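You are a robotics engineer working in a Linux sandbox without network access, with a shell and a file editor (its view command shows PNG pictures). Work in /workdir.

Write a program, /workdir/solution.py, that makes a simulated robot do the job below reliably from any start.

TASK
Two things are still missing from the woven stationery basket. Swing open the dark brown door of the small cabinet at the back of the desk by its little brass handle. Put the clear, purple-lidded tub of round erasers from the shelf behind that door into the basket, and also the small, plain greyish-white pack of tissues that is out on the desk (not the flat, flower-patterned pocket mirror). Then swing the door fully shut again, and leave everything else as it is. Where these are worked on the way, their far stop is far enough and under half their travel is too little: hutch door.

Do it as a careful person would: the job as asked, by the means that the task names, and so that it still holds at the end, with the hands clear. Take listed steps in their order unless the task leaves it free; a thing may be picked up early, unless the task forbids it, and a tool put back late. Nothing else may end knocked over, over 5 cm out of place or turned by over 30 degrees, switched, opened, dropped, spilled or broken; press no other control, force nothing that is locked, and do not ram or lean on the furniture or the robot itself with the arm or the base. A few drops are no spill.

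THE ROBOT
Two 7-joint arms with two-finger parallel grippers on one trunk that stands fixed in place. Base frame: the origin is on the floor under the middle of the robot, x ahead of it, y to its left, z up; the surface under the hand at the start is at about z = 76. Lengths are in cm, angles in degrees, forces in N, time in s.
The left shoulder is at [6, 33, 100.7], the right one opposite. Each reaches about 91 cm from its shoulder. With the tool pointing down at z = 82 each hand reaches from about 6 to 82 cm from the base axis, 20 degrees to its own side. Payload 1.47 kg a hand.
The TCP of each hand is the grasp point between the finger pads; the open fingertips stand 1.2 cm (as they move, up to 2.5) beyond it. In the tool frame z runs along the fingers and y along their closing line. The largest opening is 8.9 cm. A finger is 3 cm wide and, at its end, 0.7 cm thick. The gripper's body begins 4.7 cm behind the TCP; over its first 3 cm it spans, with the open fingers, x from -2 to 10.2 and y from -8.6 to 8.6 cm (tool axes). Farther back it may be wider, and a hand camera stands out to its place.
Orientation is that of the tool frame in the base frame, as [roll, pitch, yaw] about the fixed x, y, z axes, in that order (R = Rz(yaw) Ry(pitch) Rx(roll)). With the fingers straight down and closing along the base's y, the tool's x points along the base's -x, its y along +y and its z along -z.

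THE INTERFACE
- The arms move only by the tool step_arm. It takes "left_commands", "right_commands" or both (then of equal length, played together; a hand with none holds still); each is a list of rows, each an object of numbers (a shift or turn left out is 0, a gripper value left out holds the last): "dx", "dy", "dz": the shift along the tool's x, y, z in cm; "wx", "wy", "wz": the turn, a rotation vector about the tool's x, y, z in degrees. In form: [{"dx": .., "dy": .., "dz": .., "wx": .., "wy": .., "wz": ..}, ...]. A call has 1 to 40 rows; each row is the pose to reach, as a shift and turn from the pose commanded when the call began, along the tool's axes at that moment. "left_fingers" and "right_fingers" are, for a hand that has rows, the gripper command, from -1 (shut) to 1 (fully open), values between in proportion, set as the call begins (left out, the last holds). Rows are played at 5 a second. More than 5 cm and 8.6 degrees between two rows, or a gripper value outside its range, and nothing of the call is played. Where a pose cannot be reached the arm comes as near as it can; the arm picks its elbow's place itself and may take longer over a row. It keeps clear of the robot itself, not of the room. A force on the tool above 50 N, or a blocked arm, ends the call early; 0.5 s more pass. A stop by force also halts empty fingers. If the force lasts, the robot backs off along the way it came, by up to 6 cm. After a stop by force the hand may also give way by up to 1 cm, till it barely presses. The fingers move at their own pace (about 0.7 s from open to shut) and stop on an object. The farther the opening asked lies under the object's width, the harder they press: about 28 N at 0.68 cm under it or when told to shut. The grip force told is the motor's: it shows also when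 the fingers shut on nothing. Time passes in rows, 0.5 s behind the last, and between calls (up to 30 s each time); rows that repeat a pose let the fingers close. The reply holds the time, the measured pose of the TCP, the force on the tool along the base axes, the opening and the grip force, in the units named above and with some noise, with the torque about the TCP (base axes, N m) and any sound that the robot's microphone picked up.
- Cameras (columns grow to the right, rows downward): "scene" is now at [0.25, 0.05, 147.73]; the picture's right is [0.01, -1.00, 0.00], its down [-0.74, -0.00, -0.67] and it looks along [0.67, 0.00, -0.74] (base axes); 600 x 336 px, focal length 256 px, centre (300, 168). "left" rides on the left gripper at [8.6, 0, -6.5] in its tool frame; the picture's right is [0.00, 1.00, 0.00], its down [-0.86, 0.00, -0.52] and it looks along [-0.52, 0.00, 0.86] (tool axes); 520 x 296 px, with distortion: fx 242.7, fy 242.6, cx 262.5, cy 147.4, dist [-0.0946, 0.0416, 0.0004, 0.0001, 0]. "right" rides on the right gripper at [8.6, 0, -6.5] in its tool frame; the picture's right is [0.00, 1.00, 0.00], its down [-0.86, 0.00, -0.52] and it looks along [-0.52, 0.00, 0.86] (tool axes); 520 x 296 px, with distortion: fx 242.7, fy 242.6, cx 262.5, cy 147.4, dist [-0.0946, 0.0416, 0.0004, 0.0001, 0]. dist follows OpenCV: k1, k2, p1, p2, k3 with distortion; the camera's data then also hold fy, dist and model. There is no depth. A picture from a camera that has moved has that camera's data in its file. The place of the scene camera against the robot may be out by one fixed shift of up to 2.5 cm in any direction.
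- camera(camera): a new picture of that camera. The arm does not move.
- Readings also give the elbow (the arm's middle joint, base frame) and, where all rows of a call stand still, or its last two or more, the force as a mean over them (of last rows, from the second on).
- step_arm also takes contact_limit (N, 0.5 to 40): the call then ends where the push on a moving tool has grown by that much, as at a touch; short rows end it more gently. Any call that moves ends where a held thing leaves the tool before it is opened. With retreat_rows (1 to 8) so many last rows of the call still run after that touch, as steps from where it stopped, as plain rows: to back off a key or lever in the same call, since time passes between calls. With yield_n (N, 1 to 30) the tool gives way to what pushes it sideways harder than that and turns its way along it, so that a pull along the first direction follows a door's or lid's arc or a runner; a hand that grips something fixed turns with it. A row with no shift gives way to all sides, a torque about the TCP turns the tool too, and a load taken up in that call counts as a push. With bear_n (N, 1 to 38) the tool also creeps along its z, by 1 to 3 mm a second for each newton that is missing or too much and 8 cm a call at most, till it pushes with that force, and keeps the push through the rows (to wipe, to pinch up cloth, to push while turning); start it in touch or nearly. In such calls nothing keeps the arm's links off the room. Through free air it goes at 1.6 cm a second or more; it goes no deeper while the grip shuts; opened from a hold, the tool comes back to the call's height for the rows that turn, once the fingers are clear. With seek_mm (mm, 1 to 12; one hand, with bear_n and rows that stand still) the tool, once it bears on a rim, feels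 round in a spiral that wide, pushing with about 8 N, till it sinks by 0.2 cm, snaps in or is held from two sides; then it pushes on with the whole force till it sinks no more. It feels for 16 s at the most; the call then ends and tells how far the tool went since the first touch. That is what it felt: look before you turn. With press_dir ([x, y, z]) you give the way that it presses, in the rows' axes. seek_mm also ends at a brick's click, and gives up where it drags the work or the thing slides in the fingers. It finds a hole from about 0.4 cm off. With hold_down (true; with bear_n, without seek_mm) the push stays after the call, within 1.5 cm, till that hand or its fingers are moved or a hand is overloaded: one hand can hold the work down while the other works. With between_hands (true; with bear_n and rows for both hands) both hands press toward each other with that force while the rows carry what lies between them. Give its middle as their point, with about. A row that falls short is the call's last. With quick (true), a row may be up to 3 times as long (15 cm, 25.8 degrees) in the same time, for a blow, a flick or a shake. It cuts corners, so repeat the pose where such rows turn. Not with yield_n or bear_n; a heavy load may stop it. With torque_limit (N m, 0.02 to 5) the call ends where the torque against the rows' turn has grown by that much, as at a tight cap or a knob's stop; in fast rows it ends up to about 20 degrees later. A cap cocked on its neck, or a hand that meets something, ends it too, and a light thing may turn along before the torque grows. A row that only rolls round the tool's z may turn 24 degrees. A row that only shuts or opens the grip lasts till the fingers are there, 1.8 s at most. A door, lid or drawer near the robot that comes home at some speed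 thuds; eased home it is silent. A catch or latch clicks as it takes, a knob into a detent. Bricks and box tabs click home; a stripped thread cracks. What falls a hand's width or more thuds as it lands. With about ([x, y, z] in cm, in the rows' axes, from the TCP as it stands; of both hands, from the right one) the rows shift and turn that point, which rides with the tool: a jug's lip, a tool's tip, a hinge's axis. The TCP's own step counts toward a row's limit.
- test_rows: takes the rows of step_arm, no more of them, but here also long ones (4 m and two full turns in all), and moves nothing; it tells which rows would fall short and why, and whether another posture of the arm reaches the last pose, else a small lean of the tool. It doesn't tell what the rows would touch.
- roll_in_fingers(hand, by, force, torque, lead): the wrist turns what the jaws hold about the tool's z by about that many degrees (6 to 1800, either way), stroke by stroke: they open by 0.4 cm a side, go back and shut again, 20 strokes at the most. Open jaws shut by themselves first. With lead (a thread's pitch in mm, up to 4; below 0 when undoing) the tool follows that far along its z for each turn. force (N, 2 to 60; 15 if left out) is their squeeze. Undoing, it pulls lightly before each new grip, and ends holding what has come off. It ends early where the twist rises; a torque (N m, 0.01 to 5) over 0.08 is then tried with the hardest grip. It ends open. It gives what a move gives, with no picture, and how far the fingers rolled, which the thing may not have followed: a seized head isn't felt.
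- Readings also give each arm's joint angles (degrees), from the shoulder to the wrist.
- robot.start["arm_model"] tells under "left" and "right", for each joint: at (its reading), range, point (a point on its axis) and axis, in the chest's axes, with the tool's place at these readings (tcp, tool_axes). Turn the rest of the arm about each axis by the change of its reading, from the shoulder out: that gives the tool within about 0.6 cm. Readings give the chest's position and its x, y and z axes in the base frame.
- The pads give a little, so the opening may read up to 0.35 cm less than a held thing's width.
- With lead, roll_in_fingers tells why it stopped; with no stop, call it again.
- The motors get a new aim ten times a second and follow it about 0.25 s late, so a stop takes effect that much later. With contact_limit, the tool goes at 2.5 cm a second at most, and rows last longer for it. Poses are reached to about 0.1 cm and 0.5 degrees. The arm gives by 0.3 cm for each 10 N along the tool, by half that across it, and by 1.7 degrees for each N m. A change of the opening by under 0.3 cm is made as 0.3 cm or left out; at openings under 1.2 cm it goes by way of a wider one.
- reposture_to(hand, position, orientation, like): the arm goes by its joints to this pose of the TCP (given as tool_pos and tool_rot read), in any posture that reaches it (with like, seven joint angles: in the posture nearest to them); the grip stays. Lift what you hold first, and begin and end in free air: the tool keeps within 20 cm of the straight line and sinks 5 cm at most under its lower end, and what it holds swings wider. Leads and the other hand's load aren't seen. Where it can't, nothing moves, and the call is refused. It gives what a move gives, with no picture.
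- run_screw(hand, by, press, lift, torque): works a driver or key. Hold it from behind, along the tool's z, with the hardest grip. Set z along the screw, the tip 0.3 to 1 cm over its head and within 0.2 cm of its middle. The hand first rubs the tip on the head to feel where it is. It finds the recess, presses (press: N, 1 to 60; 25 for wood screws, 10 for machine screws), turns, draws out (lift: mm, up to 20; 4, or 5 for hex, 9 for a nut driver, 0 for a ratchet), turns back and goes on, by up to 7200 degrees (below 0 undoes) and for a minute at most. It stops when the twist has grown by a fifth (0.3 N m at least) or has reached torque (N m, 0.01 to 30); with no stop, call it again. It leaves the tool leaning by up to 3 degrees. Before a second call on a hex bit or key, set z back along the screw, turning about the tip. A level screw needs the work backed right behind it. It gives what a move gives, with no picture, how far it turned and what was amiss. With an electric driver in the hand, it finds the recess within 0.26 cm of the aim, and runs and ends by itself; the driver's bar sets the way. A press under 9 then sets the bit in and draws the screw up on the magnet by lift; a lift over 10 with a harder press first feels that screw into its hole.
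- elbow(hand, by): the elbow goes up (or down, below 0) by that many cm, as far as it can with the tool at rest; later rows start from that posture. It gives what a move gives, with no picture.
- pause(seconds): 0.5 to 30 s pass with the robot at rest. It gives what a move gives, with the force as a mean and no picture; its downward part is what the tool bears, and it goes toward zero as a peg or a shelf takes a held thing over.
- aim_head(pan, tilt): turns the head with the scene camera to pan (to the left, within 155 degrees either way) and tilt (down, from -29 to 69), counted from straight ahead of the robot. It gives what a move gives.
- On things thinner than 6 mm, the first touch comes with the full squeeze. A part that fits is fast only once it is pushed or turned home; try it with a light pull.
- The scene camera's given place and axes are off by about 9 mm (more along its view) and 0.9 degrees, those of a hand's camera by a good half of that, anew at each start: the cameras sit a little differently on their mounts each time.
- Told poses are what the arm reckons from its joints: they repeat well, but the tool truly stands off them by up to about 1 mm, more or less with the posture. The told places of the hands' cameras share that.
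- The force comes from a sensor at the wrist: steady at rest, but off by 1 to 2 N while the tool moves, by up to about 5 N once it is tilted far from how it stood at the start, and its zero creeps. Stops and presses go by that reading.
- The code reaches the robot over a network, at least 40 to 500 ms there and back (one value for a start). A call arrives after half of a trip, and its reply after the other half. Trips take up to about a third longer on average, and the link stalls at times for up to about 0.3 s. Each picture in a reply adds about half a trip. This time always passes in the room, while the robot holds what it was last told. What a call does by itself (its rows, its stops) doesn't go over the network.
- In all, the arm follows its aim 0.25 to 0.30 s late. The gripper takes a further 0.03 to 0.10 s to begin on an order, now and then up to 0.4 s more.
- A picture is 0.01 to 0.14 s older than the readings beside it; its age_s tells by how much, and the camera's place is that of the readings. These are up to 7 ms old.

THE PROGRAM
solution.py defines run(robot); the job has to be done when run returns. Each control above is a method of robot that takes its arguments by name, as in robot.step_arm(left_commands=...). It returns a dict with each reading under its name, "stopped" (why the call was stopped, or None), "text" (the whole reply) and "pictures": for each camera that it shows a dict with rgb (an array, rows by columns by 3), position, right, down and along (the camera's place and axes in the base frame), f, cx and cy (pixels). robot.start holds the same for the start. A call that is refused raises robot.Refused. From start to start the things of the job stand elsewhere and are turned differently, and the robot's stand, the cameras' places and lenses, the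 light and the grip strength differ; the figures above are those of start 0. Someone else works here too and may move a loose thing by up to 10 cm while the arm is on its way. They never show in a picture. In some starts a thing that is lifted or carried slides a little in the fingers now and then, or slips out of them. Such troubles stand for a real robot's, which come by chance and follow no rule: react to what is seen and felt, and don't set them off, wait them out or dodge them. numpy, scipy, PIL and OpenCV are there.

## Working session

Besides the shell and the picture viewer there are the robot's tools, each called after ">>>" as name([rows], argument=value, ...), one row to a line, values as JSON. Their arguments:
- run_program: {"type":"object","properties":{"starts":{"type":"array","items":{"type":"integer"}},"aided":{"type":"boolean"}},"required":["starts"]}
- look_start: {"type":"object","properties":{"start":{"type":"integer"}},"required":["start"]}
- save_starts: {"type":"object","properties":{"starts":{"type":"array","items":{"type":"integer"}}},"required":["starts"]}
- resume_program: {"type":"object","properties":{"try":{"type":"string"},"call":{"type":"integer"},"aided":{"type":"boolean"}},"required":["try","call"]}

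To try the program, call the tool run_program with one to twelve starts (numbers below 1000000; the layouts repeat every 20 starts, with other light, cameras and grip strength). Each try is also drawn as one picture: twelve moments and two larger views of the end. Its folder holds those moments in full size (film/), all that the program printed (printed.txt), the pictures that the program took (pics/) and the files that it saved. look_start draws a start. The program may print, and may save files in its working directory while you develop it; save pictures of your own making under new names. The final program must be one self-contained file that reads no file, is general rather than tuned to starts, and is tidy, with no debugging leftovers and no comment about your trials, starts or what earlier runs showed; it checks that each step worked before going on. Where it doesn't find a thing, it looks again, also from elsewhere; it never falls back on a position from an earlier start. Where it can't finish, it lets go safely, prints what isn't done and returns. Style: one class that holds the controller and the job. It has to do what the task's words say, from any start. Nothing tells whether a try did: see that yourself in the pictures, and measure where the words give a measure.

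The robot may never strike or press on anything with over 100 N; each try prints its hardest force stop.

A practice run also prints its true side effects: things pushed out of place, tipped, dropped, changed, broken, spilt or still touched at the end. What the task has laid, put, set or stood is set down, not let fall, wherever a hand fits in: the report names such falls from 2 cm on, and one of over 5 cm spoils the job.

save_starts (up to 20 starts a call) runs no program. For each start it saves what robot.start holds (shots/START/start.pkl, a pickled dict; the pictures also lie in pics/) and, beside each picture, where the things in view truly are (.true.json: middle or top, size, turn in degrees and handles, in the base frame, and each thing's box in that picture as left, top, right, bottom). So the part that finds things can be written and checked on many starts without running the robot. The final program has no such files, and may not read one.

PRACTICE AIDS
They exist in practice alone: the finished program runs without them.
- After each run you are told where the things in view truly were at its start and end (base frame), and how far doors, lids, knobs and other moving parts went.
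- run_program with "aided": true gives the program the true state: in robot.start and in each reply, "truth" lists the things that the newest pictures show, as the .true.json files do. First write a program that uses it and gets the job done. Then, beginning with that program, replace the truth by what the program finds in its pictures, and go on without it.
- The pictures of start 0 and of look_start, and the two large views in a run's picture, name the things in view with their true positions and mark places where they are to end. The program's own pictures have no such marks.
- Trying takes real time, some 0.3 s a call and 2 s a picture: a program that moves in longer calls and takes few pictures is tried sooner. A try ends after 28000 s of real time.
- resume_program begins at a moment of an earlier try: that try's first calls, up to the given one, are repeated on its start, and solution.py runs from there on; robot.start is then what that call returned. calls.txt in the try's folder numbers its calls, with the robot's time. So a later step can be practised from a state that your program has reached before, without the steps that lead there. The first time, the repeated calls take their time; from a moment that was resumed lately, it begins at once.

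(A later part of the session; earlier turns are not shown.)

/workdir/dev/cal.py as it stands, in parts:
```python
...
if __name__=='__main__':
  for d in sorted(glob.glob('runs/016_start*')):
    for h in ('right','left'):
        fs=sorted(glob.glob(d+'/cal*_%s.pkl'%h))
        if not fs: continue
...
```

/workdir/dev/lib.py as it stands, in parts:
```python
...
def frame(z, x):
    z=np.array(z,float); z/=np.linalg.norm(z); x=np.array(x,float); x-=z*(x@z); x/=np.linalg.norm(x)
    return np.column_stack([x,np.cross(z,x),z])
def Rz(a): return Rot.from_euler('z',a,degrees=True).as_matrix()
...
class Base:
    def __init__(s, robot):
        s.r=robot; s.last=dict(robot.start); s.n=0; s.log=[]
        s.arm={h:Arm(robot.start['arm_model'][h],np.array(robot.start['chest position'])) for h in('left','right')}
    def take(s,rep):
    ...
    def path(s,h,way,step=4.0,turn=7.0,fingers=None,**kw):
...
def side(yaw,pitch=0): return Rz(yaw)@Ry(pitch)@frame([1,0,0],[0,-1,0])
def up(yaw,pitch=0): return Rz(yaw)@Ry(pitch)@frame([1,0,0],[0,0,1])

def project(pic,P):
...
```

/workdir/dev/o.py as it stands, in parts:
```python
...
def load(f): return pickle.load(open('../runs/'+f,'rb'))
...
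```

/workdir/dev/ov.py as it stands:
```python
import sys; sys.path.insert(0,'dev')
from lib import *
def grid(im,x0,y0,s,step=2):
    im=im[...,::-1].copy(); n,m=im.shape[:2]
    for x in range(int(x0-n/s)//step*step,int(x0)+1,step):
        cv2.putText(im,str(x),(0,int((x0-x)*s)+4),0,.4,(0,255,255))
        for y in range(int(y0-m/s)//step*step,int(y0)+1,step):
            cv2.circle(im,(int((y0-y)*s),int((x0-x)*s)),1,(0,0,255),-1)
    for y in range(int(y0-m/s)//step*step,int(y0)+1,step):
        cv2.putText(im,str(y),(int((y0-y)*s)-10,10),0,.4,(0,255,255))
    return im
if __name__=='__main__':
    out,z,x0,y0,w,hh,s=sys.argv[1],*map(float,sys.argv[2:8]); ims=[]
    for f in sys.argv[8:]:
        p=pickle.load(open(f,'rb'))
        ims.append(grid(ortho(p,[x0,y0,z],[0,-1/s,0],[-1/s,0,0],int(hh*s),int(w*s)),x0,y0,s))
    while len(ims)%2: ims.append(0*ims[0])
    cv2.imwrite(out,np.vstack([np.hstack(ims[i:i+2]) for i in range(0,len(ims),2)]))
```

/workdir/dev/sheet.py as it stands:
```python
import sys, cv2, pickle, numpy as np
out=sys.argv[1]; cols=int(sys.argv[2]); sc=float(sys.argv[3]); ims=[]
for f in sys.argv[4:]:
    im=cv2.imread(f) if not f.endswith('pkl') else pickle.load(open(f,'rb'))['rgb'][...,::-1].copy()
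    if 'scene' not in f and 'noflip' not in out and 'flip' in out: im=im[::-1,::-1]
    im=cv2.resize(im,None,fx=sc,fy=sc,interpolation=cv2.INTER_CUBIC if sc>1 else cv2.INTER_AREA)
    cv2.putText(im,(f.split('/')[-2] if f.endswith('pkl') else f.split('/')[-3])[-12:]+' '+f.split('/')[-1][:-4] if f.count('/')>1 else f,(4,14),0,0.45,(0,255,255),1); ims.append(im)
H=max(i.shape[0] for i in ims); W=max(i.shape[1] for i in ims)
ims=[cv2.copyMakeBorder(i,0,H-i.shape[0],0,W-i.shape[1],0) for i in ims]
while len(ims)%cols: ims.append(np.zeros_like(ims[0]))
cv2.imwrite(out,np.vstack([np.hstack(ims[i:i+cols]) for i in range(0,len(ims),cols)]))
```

```bash
cd /workdir; python3 dev/sheet.py pics/a.png 2 1.4 runs/007_start3/head0_scene.pkl runs/006_start16/head0_scene.pkl runs/007_start8/head1_scene.pkl runs/008_start18/head1_scene.pkl; ls runs/007_start3 runs/016_start0 runs/011_start3; cat runs/016_start0/printed.txt | head -30; python3 - <<'E'
import pickle
p=pickle.load(open('runs/007_start3/head1_scene.pkl','rb'))
for t in p['truth']: print(t)
E
```

```text
runs/007_start3:
bask0_right.pkl
bask1_right.pkl
calls.txt
film
film.png
han0_left.pkl
han1_left.pkl
han2_left.pkl
han3_left.pkl
han4_left.pkl
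head0_scene.pkl
head1_scene.pkl
pack0_right.pkl
pack1_right.pkl
pics
printed.txt
solution.py

runs/011_start3:
back0_left.pkl
calls.txt
eraA_right.pkl
eraB_right.pkl
eraH_right.pkl
eraP_right.pkl
eraQ_right.pkl
eraR_right.pkl
film
film.png
head0_scene.pkl
head1_scene.pkl
head2_scene.pkl
head3_scene.pkl
head4_scene.pkl
head5_scene.pkl
head6_scene.pkl
held0_left.pkl
pics
printed.txt
set0_left.pkl
solution.py
tisA_right.pkl
tisB_right.pkl
tisH_right.pkl
tisP_right.pkl
tisQ_right.pkl
tisR_right.pkl
tub0_left.pkl
tub1_left.pkl
tub2_left.pkl
tub3_left.pkl
tub4_left.pkl

runs/016_start0:
cal0_left.pkl
cal0_right.pkl
cal1_left.pkl
cal1_right.pkl
cal2_left.pkl
cal2_right.pkl
cal3_left.pkl
cal3_right.pkl
cal4_left.pkl
cal4_right.pkl
calls.txt
film
film.png
han0_left.pkl
han1_left.pkl
han2_left.pkl
head0_scene.pkl
pics
printed.txt
solution.py
0 r 17.4 [53.26, -24.27, 110.86] F [0.1, 0.0, -0.6] w 8.87 0.4 q [  22  -13  -29  119   47   67 -126] 
1 r 19.6 [52.59, -16.97, 101.52] F [-0.3, 0.0, -0.9] w 8.87 0.0 q [  28  -14  -18  136   49   37 -140] 
2 r 24.9 [55.38, -26.75, 105.53] F [0.0, 0.0, -0.7] w 8.87 0.0 q [ 104  -31  -96  100    6   77 -165] 
posture off [   6.   27.    7.   72.   16.   87. -154.] [ 150.9  -41.8 -115.6   71.9  -17.3   87.1 -134.9] None
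3 r 29.9 [61.8, -15.02, 102.55] F [-0.1, -0.3, -0.6] w 8.87 0.0 q [ 151  -42 -116   72  -17   87 -135] 
4 r 35.5 [44.37, -16.0, 110.73] F [0.0, 0.1, -0.1] w 8.87 0.1 q [  70  -31  -38  120  -15   69 -137] 
0 l 44.5 [55.75, 13.24, 110.83] F [0.2, 0.2, 0.2] w 8.87 0.1 q [  29   -2  -24  109   53   68 -127] 
1 l 46.8 [53.9, 6.32, 101.53] F [0.0, -0.1, 0.3] w 8.87 0.0 q [  36   -3  -15  124   53   40 -141] 
2 l 50.6 [58.4, 15.45, 105.58] F [0.3, 0.7, 0.0] w 8.87 0.0 q [ -26   21   38   86   24   82 -175] 
3 l 53.5 [62.61, 2.56, 102.47] F [-0.2, -0.1, -0.1] w 8.87 0.1 q [   9   48   29   42   -2   97 -144] 
4 l 57.3 [45.55, 6.86, 110.7] F [-0.7, 0.3, -0.4] w 8.87 0.0 q [  -1  -14   27  111   16   68 -163] 
                                                                                                                                                                                                                                                                                                                                                                                                                                                                                                                                                                                                                                                                                                                                                                                                                                                                                                                                                                                                                                                                                                                                                                                                                                                                                                                                                                                                                                                                                                                                                                                                                                                                                                                                                         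                                                                                                                                                                                                                                                                                                                                                                                                                                                                                                                                                                                                                                                                                                                                                                                                                                                                                                                                                                                                                                                                                                                                                                                                                                                                                                                                                               
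{'name': 'hutch door', 'centre': [75.2, 35.8, 104.5], 'handles': [[68.1, 40.1, 107.0]], 'moves': 'turns', 'axis': [0.0, 0.0, -1.0], 'pivot': [88.9, 34.8, 97.0], 'now': 96.9, 'shut_open': [0.0, 100.0]}
{'name': 'eraser tub', 'centre': [94.0, 20.1, 97.0], 'size': [4.8, 4.7, 7.2], 'yaw': -90.0, 'tilt': 0, 'foot_top_z': [93.3, 100.6]}
{'name': 'woven basket', 'centre': [68.3, -10.5, 80.9], 'size': [41.1, 39.3, 9.8], 'yaw': -90.0, 'tilt': 0, 'foot_top_z': [76.0, 85.8], 'handles': [[79.8, -28.2, 85.2], [78.5, 8.3, 84.2]]}
{'name': 'mini tissue pack', 'centre': [30.9, 11.7, 79.7], 'size': [5.2, 2.2, 7.5], 'yaw': -103.0, 'tilt': 0, 'foot_top_z': [76.0, 83.5]}
```

View /workdir/pics/a.png

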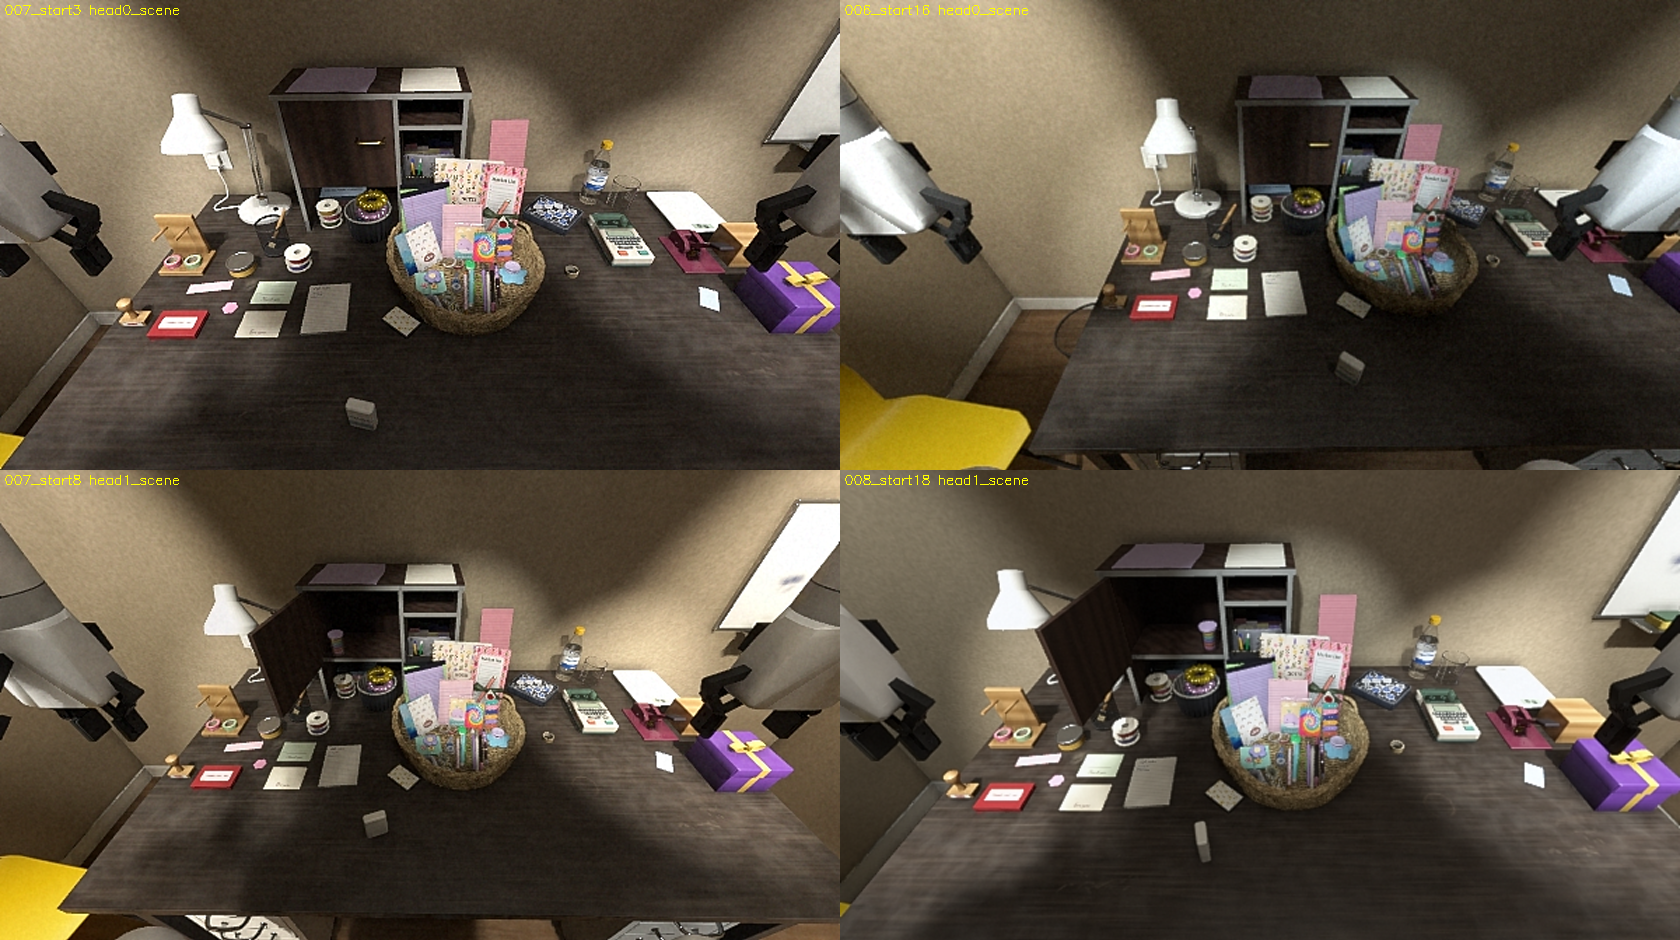

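```bash
cd /workdir; python3 dev/ov.py pics/a.png 77 90 12 46 44 16 runs/016_start0/cal0_right.pkl runs/016_start0/cal3_right.pkl; python3 dev/sheet.py pics/b.png 3 1 runs/016_start0/cal?_right.pkl runs/016_start0/cal0_left.pkl
```

```text
(no output)
```

View /workdir/pics/a.png

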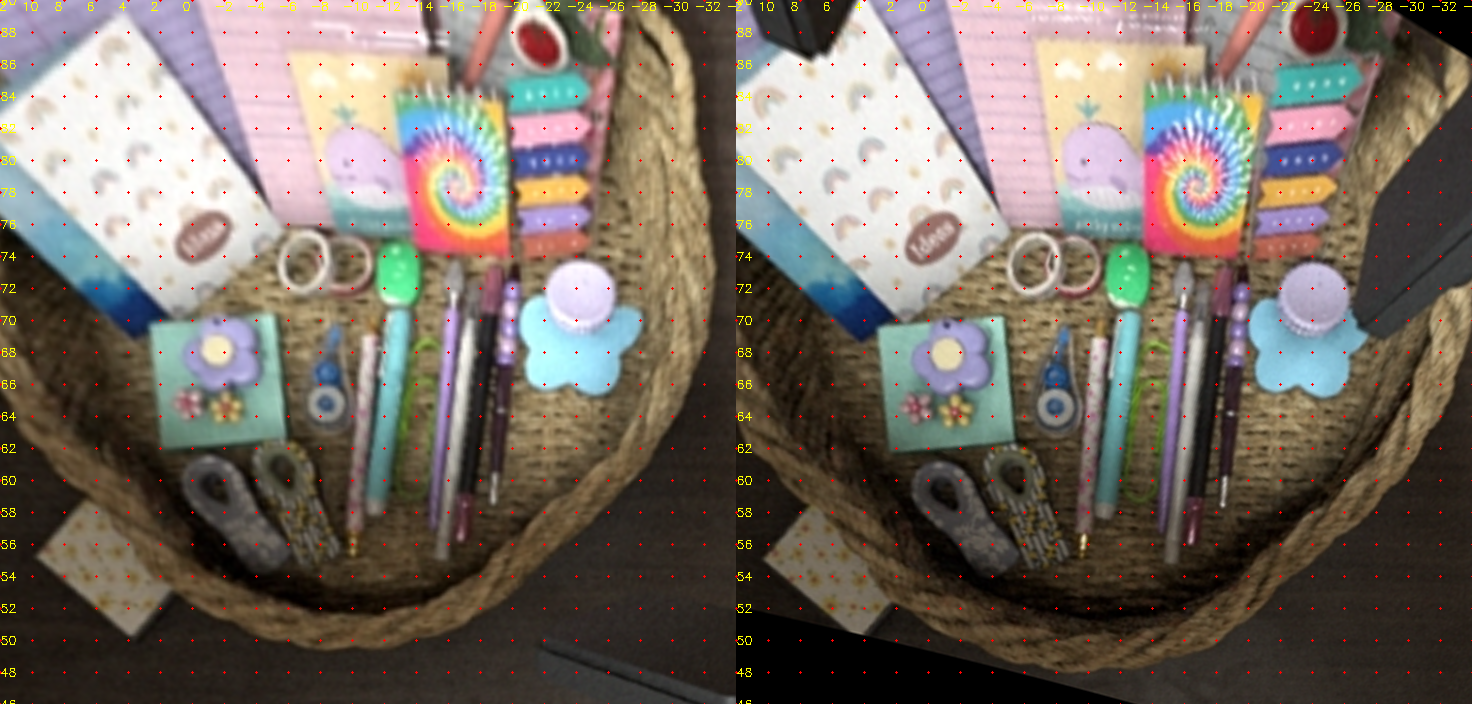

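View /workdir/pics/b.png

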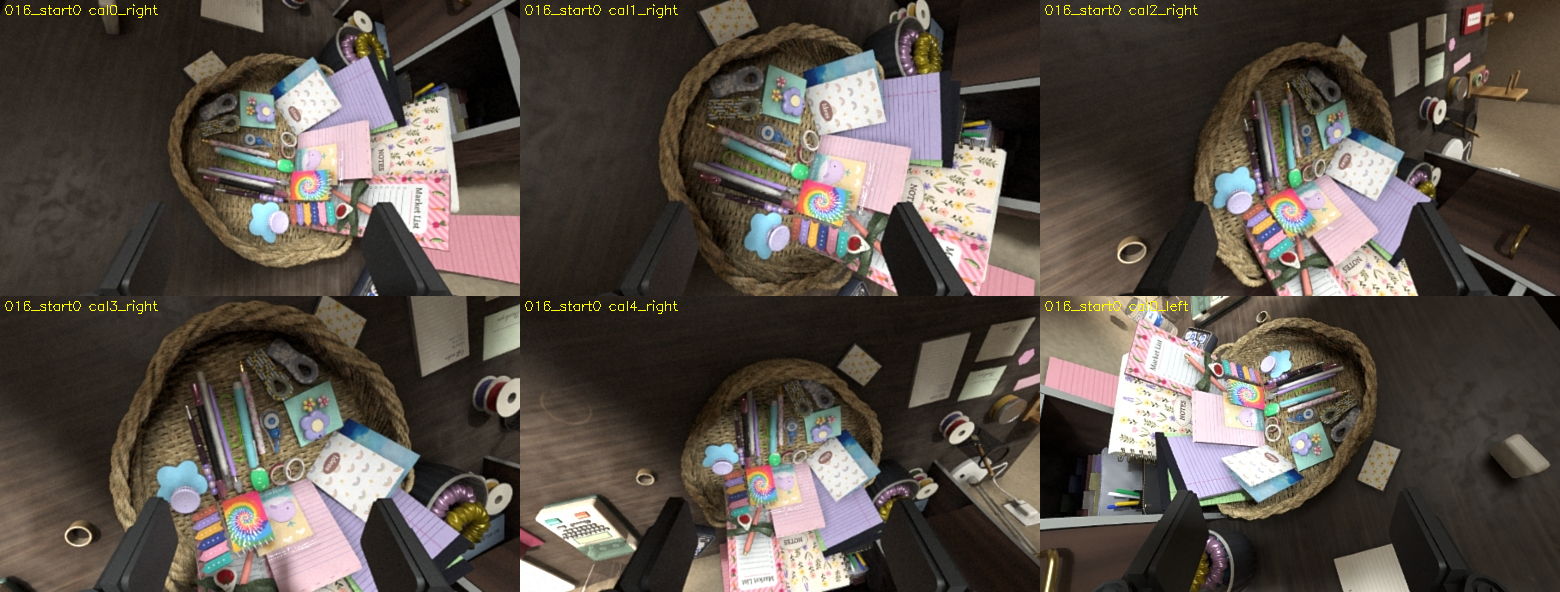

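```bash
cd /workdir; ls runs/005_start1 runs/004_start0 | grep pkl | tr '\n' ' '; python3 dev/sheet.py pics/a.png 3 1 runs/011_start3/{tub0,tub1,tub2,tub3,tub4,held0,set0}_left.pkl runs/011_start3/{eraA,eraB,eraH,eraP,eraR}_right.pkl; python3 dev/sheet.py pics/b.png 3 1 runs/016_start{0,5}/han?_left.pkl runs/016_start9/han?_right.pkl runs/007_start3/han[34]_left.pkl runs/011_start3/back0_left.pkl
```

```text
p00_left.pkl p01_left.pkl p02_left.pkl p03_left.pkl p04_scene.pkl p05_left.pkl p06_scene.pkl p07_right.pkl p08_right.pkl p09_right.pkl p00_scene.pkl p01_left.pkl p02_left.pkl p03_left.pkl p04_left.pkl p05_left.pkl p06_left.pkl p07_scene.pkl p08_left.pkl p09_left.pkl p10_left.pkl p11_left.pkl p12_left.pkl p13_scene.pkl 
```

View /workdir/pics/a.png

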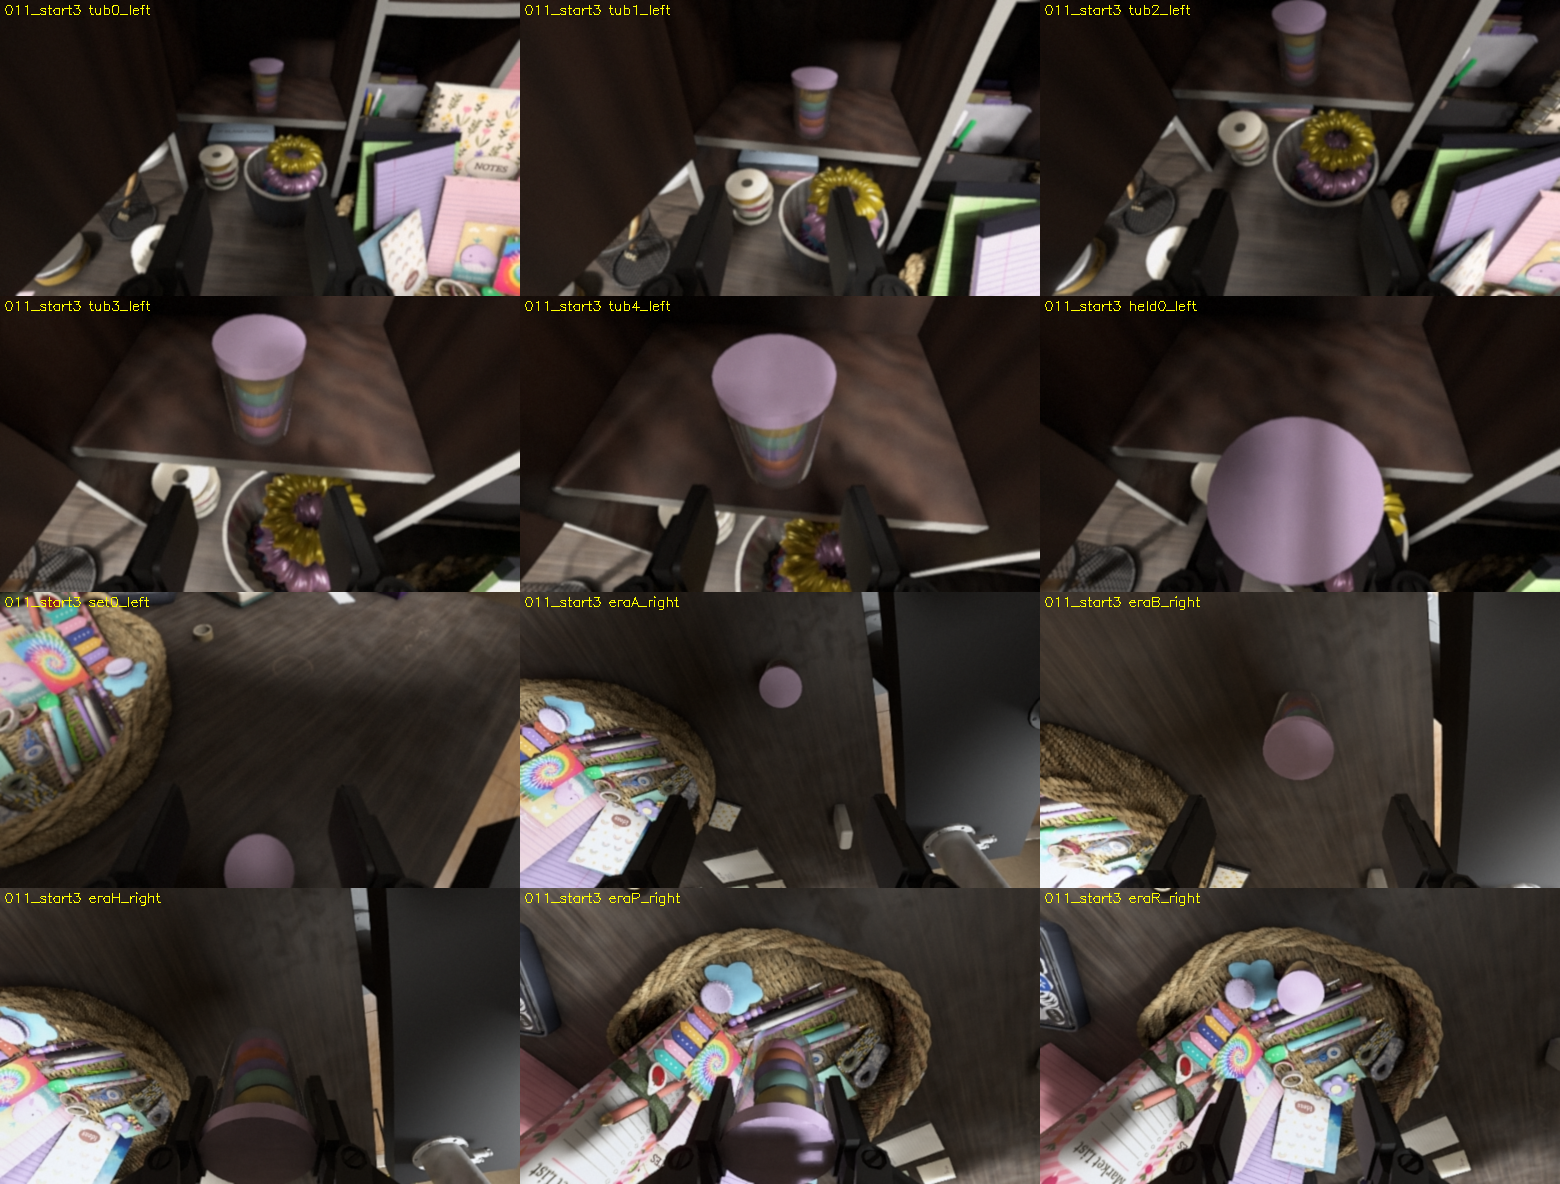

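View /workdir/pics/b.png

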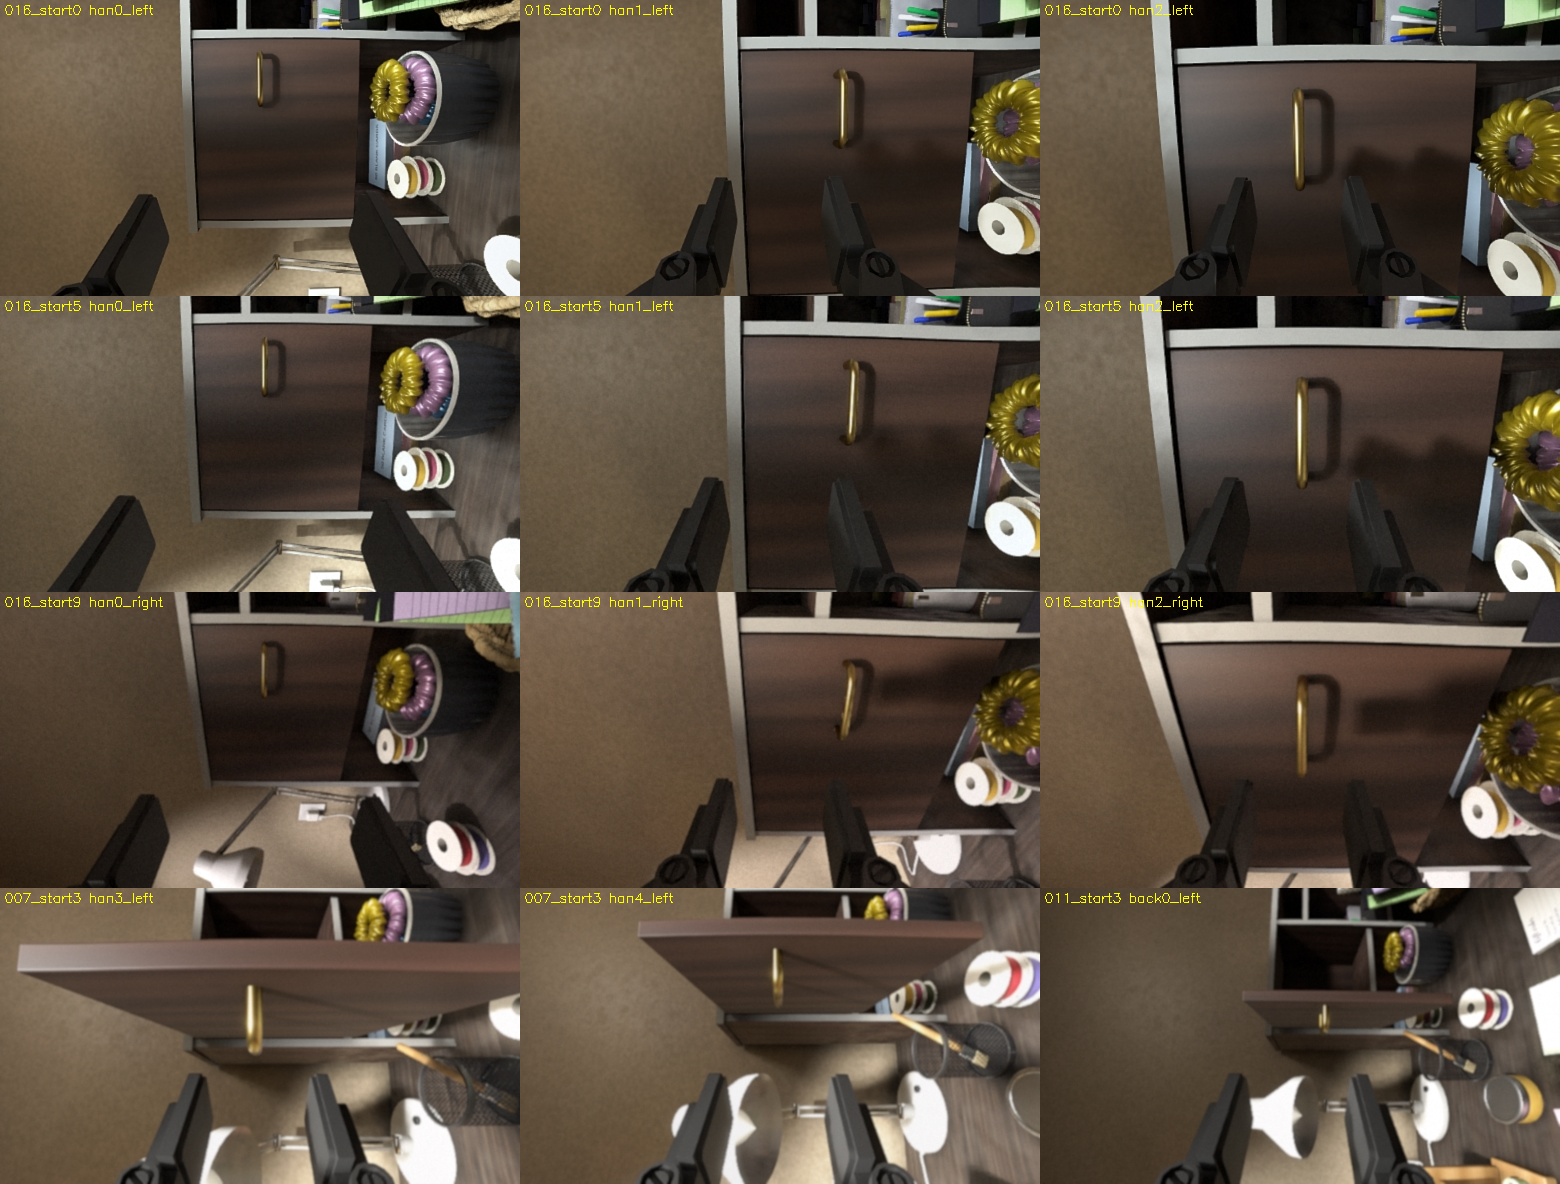

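```bash
cd /workdir; cat > dev/v2.py <<'E'
import sys,glob; sys.path.insert(0,'dev')
from lib import *
ims=[]
for d in sorted(glob.glob('runs/00[678]_start*')):
    for f in ('head0_scene','pack0_right','pack1_right'):
        p=pickle.load(open(d+'/'+f+'.pkl','rb')); t=[t for t in p['truth'] if 'tissue' in t['name']]
        if not t: ims.append(np.zeros((160,160,3),np.uint8)); continue
        c=np.array(t[0]['centre']); u=project(p,c[None])[0]; r=int(7*p['f']/np.linalg.norm(c-p['position']))
        im=cv2.getRectSubPix(p['rgb'],(2*r,2*r),tuple(map(float,u))); im=cv2.resize(im,(160,160),interpolation=cv2.INTER_CUBIC)
        im=np.clip(im.astype(int)*2,0,255).astype(np.uint8); cv2.putText(im,d[9:]+' %d'%r,(2,12),0,.4,(255,255,0)); ims.append(im)
while len(ims)%9: ims.append(0*ims[0])
cv2.imwrite('pics/a.png',np.vstack([np.hstack(ims[i:i+9]) for i in range(0,len(ims),9)])[...,::-1])
print(p['position'],c)
E
python3 dev/v2.py
```

```text
[21.5   3.84 98.16] [30.1  3.9 79.7]
```

View /workdir/pics/a.png

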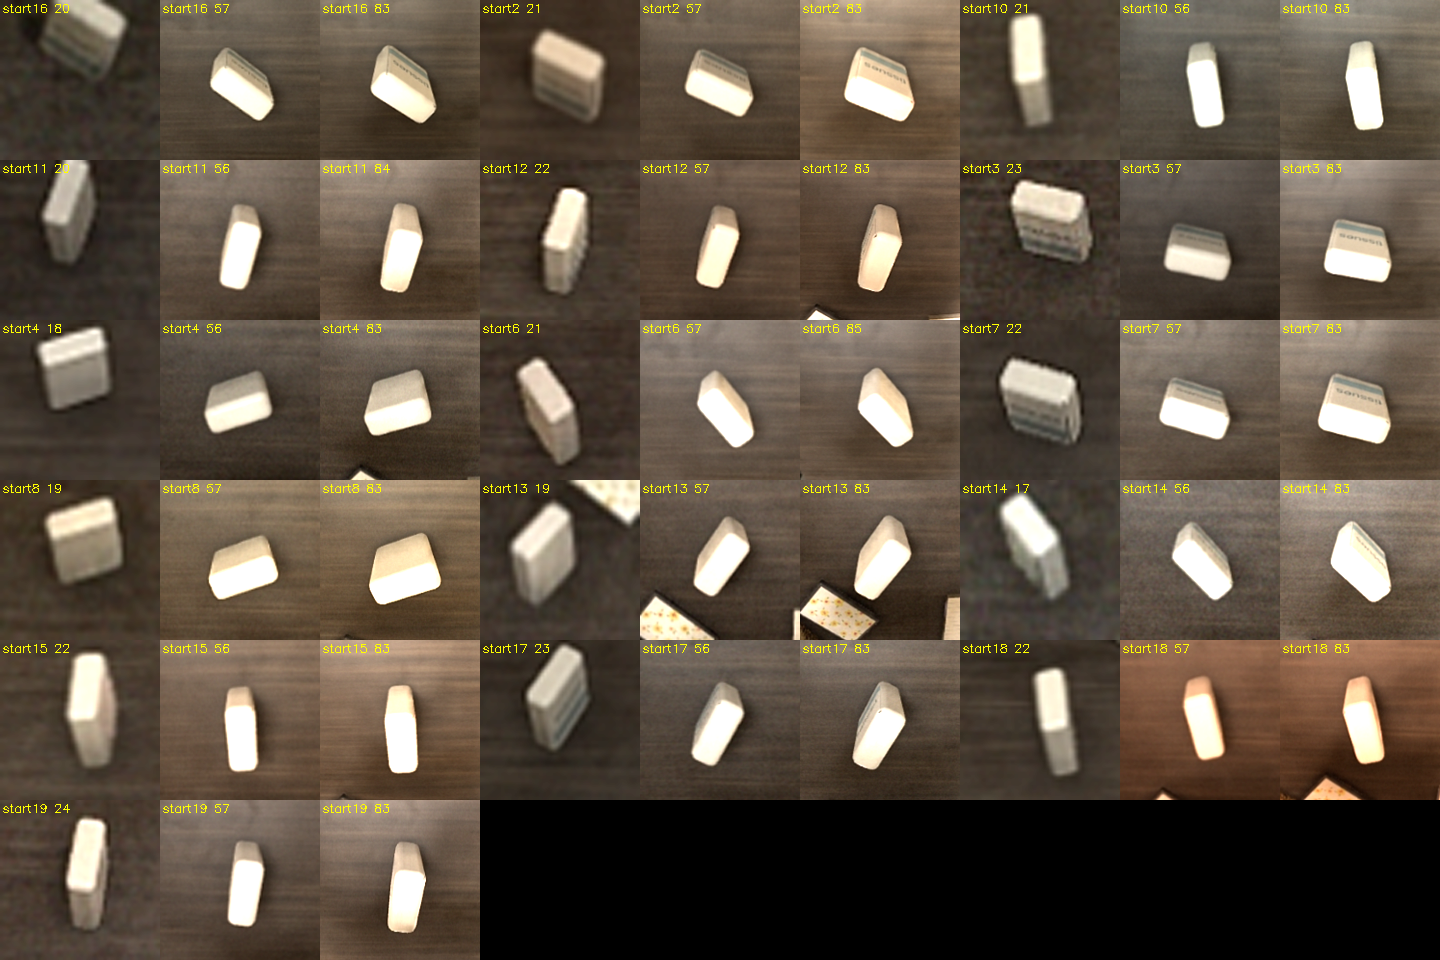

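```bash
cd /workdir; ls dev/parts; mkdir -p dev/s; cat > dev/s/a_head.py <<'E'
"""Opens the hutch, puts the eraser tub and the tissue pack into the basket and shuts the hutch.

Lengths are in cm, angles in degrees and forces in N, in the robot's base frame. The pose of a
thing is (x, y, z, yaw); the pose of a tool is a position and a rotation matrix.
"""
import itertools
from collections import namedtuple

import cv2
import numpy as np
from scipy import ndimage
from scipy.optimize import least_squares, minimize
from scipy.spatial.transform import Rotation

DESK = 76.0
UP = np.array([0.0, 0.0, 1.0])
SIDE = {'left': 1, 'right': -1}
CAMERA_PLACE = np.array([8.6, 0.0, -6.5])
CAMERA_AXIS = np.array([-0.516, 0.0, 0.856])
RED, GREEN, BLUE = range(3)


# ---------------------------------------------------------------- geometry

def wrap(angle):
    return (angle + 180) % 360 - 180


def spin(yaw):
    return Rotation.from_euler('z', yaw, degrees=True).as_matrix()


def heading(yaw):
    return spin(yaw)[:, 0]


def direction(vector):
    return np.degrees(np.arctan2(vector[1], vector[0]))


def apart(a, b):
    """Distance in plan view."""
    return np.linalg.norm(np.asarray(a)[..., :2] - np.asarray(b)[..., :2], axis=-1)


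def tool(yaw, pitch, roll=0):
    """Tool axes with the fingers along yaw, pitched down; without roll the camera is on top."""
    return Rotation.from_euler('ZYZ', [yaw + 180, -90 - pitch, roll], degrees=True).as_matrix()


def grid(*values):
    """All combinations of the given values or arrays of values, one to a row."""
    return np.stack(np.meshgrid(*values, indexing='ij'), -1).reshape(-1, len(values)).astype(float)


def span(middle, reach, step):
    return middle + step * np.arange(-round(reach / step), round(reach / step) + 1)


def ring(radius, z, count=32):
    angle = np.linspace(0, 2 * np.pi, count, endpoint=False)
    return np.c_[radius * np.cos(angle), radius * np.sin(angle), np.full(count, z)]


def rounded_box(size, radius):
    """Points on a box that hangs under the origin."""
    signs = grid([-1, 1], [-1, 1], [-1, 1])
    ball = grid([0, 1], [0, 1], [0, 1])[1:]
    ball *= radius / np.linalg.norm(ball, axis=1, keepdims=True)
    corners = signs[:, None] * (np.array(size) / 2 - radius + ball)
    return corners.reshape(-1, 3) - UP * size[2] / 2


def placed(points, pose):
    """Points of a thing in the base frame, for one pose or for an array of poses."""
    pose = np.asarray(pose, float)
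    return pose[..., None, :3] + np.atleast_2d(points) @ np.swapaxes(spin(pose[..., 3]), -1, -2)


# ---------------------------------------------------------------- pictures

View = namedtuple('View', 'rgb position axes lens')


def project(view, points):
    """Pixels of points, as column + 1j * row."""
    pixel = (points - view.position) @ view.axes @ view.lens.T
    return (pixel[..., 0] + 1j * pixel[..., 1]) / np.maximum(pixel[..., 2], 1.0)


def rays(view, pixels):
    """Lines of sight through pixels, in the camera's axes."""
    pixels = np.asarray(pixels)
    return np.stack([pixels.real, pixels.imag, np.ones(pixels.shape)], -1) @ np.linalg.inv(view.lens).T


def sample(image, pixels):
    return ndimage.map_coordinates(image, [pixels.imag, pixels.real], order=1, mode='nearest')


def colours(view, points):
    pixels = project(view, points)
    return np.stack([sample(view.rgb[..., channel], pixels) for channel in range(3)], -1)


def undistorted(picture):
    lens = np.array([[picture['f'], 0, picture['cx']],
                     [0, picture.get('fy', picture['f']), picture['cy']], [0, 0, 1]], float)
    rgb = np.asarray(picture['rgb'], np.float32)
    if 'dist' in picture:
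        rgb = cv2.undistort(rgb, lens, np.array(picture['dist'], float))
    axes = np.column_stack([picture['right'], picture['down'], picture['along']])
    return View(rgb, np.array(picture['position'], float), axes, lens)


def remounted(view, offset):
    """The view with its camera shifted and turned by offset, in the camera's own axes."""
    turn = Rotation.from_rotvec(offset[3:], degrees=True).as_matrix()
    return view._replace(position=view.position + view.axes @ offset[:3], axes=view.axes @ turn)


def features(view):
    grey = 255 * (cv2.cvtColor(view.rgb, cv2.COLOR_RGB2GRAY) / 255) ** 0.6
    grey = cv2.resize(grey.astype(np.uint8), None, fx=2, fy=2, interpolation=cv2.INTER_CUBIC)
    points, codes = cv2.SIFT_create(2000, contrastThreshold=0.02).detectAndCompute(grey, None)
    if len(points) < 2:
        raise RuntimeError('a picture shows no detail')
    pixels = np.array([complex(*point.pt) for point in points]) / 2 - (0.375 + 0.375j)
    return rays(view, pixels), np.sqrt(codes / codes.sum(1, keepdims=True))


def mount_offset(views):
    """How a hand's camera sits on its mount, and how many matched features agree with that."""
    found = [features(view) for view in views]
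    pairs = []
    for i, j in itertools.combinations(range(len(views)), 2):
        good = [best for best, second in cv2.BFMatcher().knnMatch(found[i][1], found[j][1], k=2)
                if best.distance < 0.8 * second.distance]
        pairs.append((i, j, found[i][0][[m.queryIdx for m in good]], found[j][0][[m.trainIdx for m in good]]))

    def epipolar_errors(offset):
        moved = [remounted(view, offset) for view in views]
        errors = []
        for i, j, first, second in pairs:
            base = moved[j].position - moved[i].position
            line_i = np.cross(base, second @ moved[j].axes.T) @ moved[i].axes
            line_j = np.cross(base, first @ moved[i].axes.T) @ moved[j].axes
            scale = np.sqrt((line_i[:, :2] ** 2 + line_j[:, :2] ** 2).sum(1))
            errors.append(views[i].lens[0, 0] * (line_i * first).sum(1) / scale)
        return np.concatenate(errors)

    offset = np.zeros(6)
    for noise in (3, 1, 0.4):
        offset = least_squares(lambda x, noise=noise: np.r_[epipolar_errors(x), noise * x], offset,
                               loss='cauchy', f_scale=noise).x
    return offset, int((abs(epipolar_errors(offset)) < 1).sum())


Shape = namedtuple('Shape', 'points channel sign')


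def silhouettes(view, shape, poses, count=64):
    """Evenly spaced pixels round a convex shape at each pose, and the outward normals there."""
    pixels = project(view, placed(shape.points, poses))
    clouds = np.stack([pixels.real, pixels.imag], -1).astype(np.float32)
    shares = np.arange(count) / count
    rims = np.empty((len(poses), count), complex)
    for rim, cloud, points in zip(rims, clouds, pixels):
        corners = cv2.convexHull(cloud, returnPoints=False)[:, 0]
        loop = points[np.append(corners, corners[0])]
        run = np.append(0, np.cumsum(abs(np.diff(loop))))
        rim[:] = np.interp(shares * run[-1], run, loop)
    along = np.roll(rims, -1, 1) - np.roll(rims, 1, 1)
    return rims, -1j * along / np.maximum(abs(along), 1e-9)


def contrast(views, shape, poses, gap):
    """How clearly the shape's outline shows at each pose (1 at best), sampled gap cm to either side."""
    total = np.zeros(len(poses))
    for view in views:
        rims, normals = silhouettes(view, shape, poses)
        distance = np.linalg.norm(poses[:, :3] - view.position, axis=1, keepdims=True)
        normals *= np.maximum(0.9, gap * view.lens[0, 0] / distance)
        image = view.rgb[..., shape.channel]
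        inner, outer = sample(image, rims - normals), sample(image, rims + normals)
        total += shape.sign * np.tanh(5 * (inner - outer) / (inner + outer + 10)).mean(1)
    return total / len(views)


def refine(views, shape, pose, free, gap):
    """Moves the coordinates listed in free till the outline fits best; returns the contrast and the pose."""
    pose, free = np.array(pose, float), list(free)
    unit = np.array([1, 1, 1, 50 / np.abs(shape.points[:, :2]).max()])[free]

    def cost(values, width):
        pose[free] = values
        return -contrast(views, shape, pose[None], width)[0]

    for width in (gap, gap / 3, 0.05):
        simplex = pose[free] + np.vstack([0 * unit, np.diag(unit) * max(width, 0.15)])
        pose[free] = minimize(cost, simplex[0], (width,), 'Nelder-Mead',
                              options={'initial_simplex': simplex, 'xatol': width / 5, 'fatol': 1.0}).x
    return contrast(views, shape, pose[None], 0.2)[0], pose


def search(views, shape, poses, free, gap, keep=4):
    """The best fits, as (contrast, pose) with the best first, from the most promising distinct poses."""
    scores = contrast(views, shape, poses, gap)
    fits = []
    while len(fits) < keep and len(poses):
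        best = poses[scores.argmax()]
        fits.append(refine(views, shape, best, free, gap))
        other = (np.linalg.norm(poses[:, :3] - best[:3], axis=1) > 3 * gap) | (abs(poses[:, 3] - best[3]) > 35)
        poses, scores = poses[other], scores[other]
    return sorted(fits, key=lambda fit: -fit[0])
E
cat > dev/t0.py <<'E'
import sys,glob,pickle,time
np_=__import__('numpy'); np_.set_printoptions(suppress=True,precision=2,linewidth=170)
exec(open('dev/s/a_head.py').read())
def load(f,off=None):
    p=pickle.load(open(f,'rb')); v=undistorted(p)
    return (v if off is None else remounted(v,off)),{t['name']:t for t in p['truth'] or []}
def draw(v,items,scale=1,gain=1):
    im=cv2.resize(np.clip(v.rgb*gain,0,255).astype(np.uint8),None,fx=scale,fy=scale,interpolation=cv2.INTER_CUBIC)[...,::-1].copy()
    for sh,pose in items:
        for z in silhouettes(v,sh,np.array(pose,float)[None])[0][0]: cv2.circle(im,(int((z.real+.5)*scale),int((z.imag+.5)*scale)),1,(0,255,0),-1)
    return im
def sheet(name,ims,cols):
    H=max(i.shape[0] for i in ims); W=max(i.shape[1] for i in ims)
    ims=[cv2.copyMakeBorder(i,0,H-i.shape[0],0,W-i.shape[1],0) for i in ims]
    while len(ims)%cols: ims.append(0*ims[0])
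    cv2.imwrite(name,np.vstack([np.hstack(ims[i:i+cols]) for i in range(0,len(ims),cols)]))
E
cat > dev/t1.py <<'E'
exec(open('dev/t0.py').read())
import lib
print(np.abs(tool(20,30,40)-lib.up(20,30)@lib.Rz(40)).max(), np.abs(tool(20,0,90)-lib.side(20)).max())
DOOR=Shape(grid([0],[0,-27.5],[9.7,-15]),BLUE,-1)
BAR=Shape(np.vstack([ring(.4,-3.5,12),ring(.4,3.5,12)])[:,[0,2,1]],GREEN,1)
offs={}
for d in sorted(glob.glob('runs/016_start*')):
    for h in('right','left'):
        fs=sorted(glob.glob(d+'/cal*_%s.pkl'%h))
        if not fs: continue
        t=time.time(); off,n=mount_offset([load(f)[0] for f in fs]); offs[d,h]=off
    fs=sorted(glob.glob(d+'/han*.pkl')); h=fs[0].split('_')[-1][:-4]
    V=[load(f,offs[d,h])[0] for f in fs]; T=load(fs[0])[1]['hutch door']
    P=np.r_[T['pivot'][:2],107,0]; H=np.r_[T['handles'][0],0]
    print(d,h,offs[d,h],n)
    for vs in (V[:1],V[:2],V):
        t=time.time()
        s,p=search(vs,DOOR,P+[1,-1.3,.7,0]+grid(span(0,3,1),span(0,3,1),span(0,3,1),[0]),[0,1,2,3],.8,2)[0]
        s2,p2=search(vs,BAR,H+grid(span(0,1,.3),span(0,1,.3),span(0,1,.3),[0]),[0,1,2],.3,2)[0]
        print('   ',len(vs),round(s,2),p-P,round(s2,2),p2-H,round(time.time()-t,1))
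pickle.dump(offs,open('dev/offs.pkl','wb'))
E
PYTHONPATH=dev python3 dev/t1.py
```

```text
Traceback (most recent call last):
  File "/workdir/dev/t1.py", line 1, in <module>
    exec(open('dev/t0.py').read())
    ~~~~^^^^^^^^^^^^^^^^^^^^^^^^^^
  File "<string>", line 3, in <module>
  File "<string>", line 9, in <module>
ModuleNotFoundError: No module named 'cv2'
```

```bash
cd /workdir; python3 dev/t1.py
```

```text
2.220446049250313e-16 2.220446049250313e-16
runs/016_start0 left [ 0.1   0.18 -0.55 -0.07  0.52  0.29] 1850
    1 0.61 [-0.35  0.13 -1.64 -0.98] 0.94 [56.7  -5.38  0.54  0.  ] 0.2
    2 0.52 [ 1.79 -0.56  0.61 -1.29] 0.4 [-0.43 -0.78  0.34  0.  ] 0.2
    3 0.46 [ 0.18 -0.22  0.41 -0.52] 0.36 [-0.64  0.72  0.38  0.  ] 0.4
runs/016_start1 left [-0.28  0.46  0.21 -0.13  0.61 -0.48] 1601
    1 0.58 [ 0.26  0.09 -1.41 -1.61] 0.94 [ 55.11 -12.41   0.09   0.  ] 0.2
    2 0.44 [-1.04 -0.22  0.14  1.56] 0.37 [-0.35 -0.86  0.43  0.  ] 0.2
    3 0.37 [-1.55  0.16 -0.05  0.77] 0.63 [ 0.32 -0.18 -0.09  0.  ] 0.3
runs/016_start16 right [-0.53 -0.04 -0.12  0.04  0.37  0.41] 1878
    1 0.77 [-0.25 -0.09  0.13 -0.61] 0.89 [26.51  9.67 -0.27  0.  ] 0.1
    2 0.71 [-0.2  -0.2   0.14 -1.05] 0.63 [-0.1  -0.28  0.06  0.  ] 0.2
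    3 0.5 [-1.17 -0.26  0.08  0.14] 0.59 [ 0.56 -0.33 -0.16  0.  ] 0.3
runs/016_start5 left [ 0.24  0.14  1.36 -0.53 -0.39 -0.69] 2011
    1 0.73 [-0.37  0.02  0.08 -0.44] 0.94 [51.28 -2.42  0.8   0.  ] 0.1
    2 0.58 [-0.01  0.25  0.06 -3.14] 0.37 [-0.41 -0.54  0.39  0.  ] 0.2
    3 0.46 [-1.    0.32 -0.04 -1.68] 0.52 [ 0.16 -0.42 -0.14  0.  ] 0.3
runs/016_start8 left [ 0.22 -0.16 -0.16 -0.6  -0.23 -0.04] 1362
    1 0.61 [ 0.18  0.17 -1.65 -0.46] 0.86 [28.01 -2.44  0.27  0.  ] 0.2
    2 0.47 [ 3.73 -0.58  0.9  -2.27] 0.51 [0.51 0.07 0.07 0.  ] 0.2
    3 0.42 [-0.17 -0.07 -1.92  2.12] 0.46 [ 0.26 -0.19 -0.2   0.  ] 0.3
runs/016_start9 right [ 0.22 -0.13 -0.34  0.33 -0.19 -1.22] 1260
    1 0.71 [-0.45  0.02  0.26 -1.44] 0.91 [27.48  6.94  0.73  0.  ] 0.1
    2 0.7 [-0.74 -0.41 -0.08 -4.31] 0.67 [-0.24 -0.33  0.04  0.  ] 0.2
    3 0.58 [-0.63 -0.42 -0.01 -3.84] 0.68 [ 0.03 -0.24 -0.02  0.  ] 0.3
```

```bash
cd /workdir; cat > dev/t2.py <<'E'
exec(open('dev/t0.py').read())
import lib
offs=pickle.load(open('dev/offs.pkl','rb'))
ims=[]
for d in ('runs/016_start0','runs/016_start9'):
    fs=sorted(glob.glob(d+'/han*.pkl')); h=fs[0].split('_')[-1][:-4]
    for f in fs:
        v,T=load(f,offs[d,h]); T=T['hutch door']; P=np.r_[T['pivot'][:2],107]
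        s=14; J,I=np.meshgrid(np.arange(36*s),np.arange(34*s))
        pts=P+np.stack([0*J,4-J/s,14-I/s],-1); im=np.clip(colours(v,pts)*1.5,0,255).astype(np.uint8)[...,::-1].copy()
        for y in (0,-27.5): cv2.line(im,(int((4-y)*s),0),(int((4-y)*s),20),(0,0,255)); cv2.line(im,(int((4-y)*s),200),(int((4-y)*s),220),(0,0,255))
        for z in (9.7,-15): cv2.line(im,(200,int((14-z)*s)),(230,int((14-z)*s)),(0,0,255))
        H=np.array(T['handles'][0])
        for y in(-3.5,3.5):
            q=H+[0,y,0]; q=v.position+(q-v.position)*(P[0]-v.position[0])/(q[0]-v.position[0]); cv2.circle(im,(int((4-q[1]+P[1])*s),int((14-q[2]+P[2])*s)),2,(0,255,0),-1)
        ims.append(im)
sheet('pics/a.png',ims,3)
E
python3 dev/t2.py
```

```text
(no output)
```

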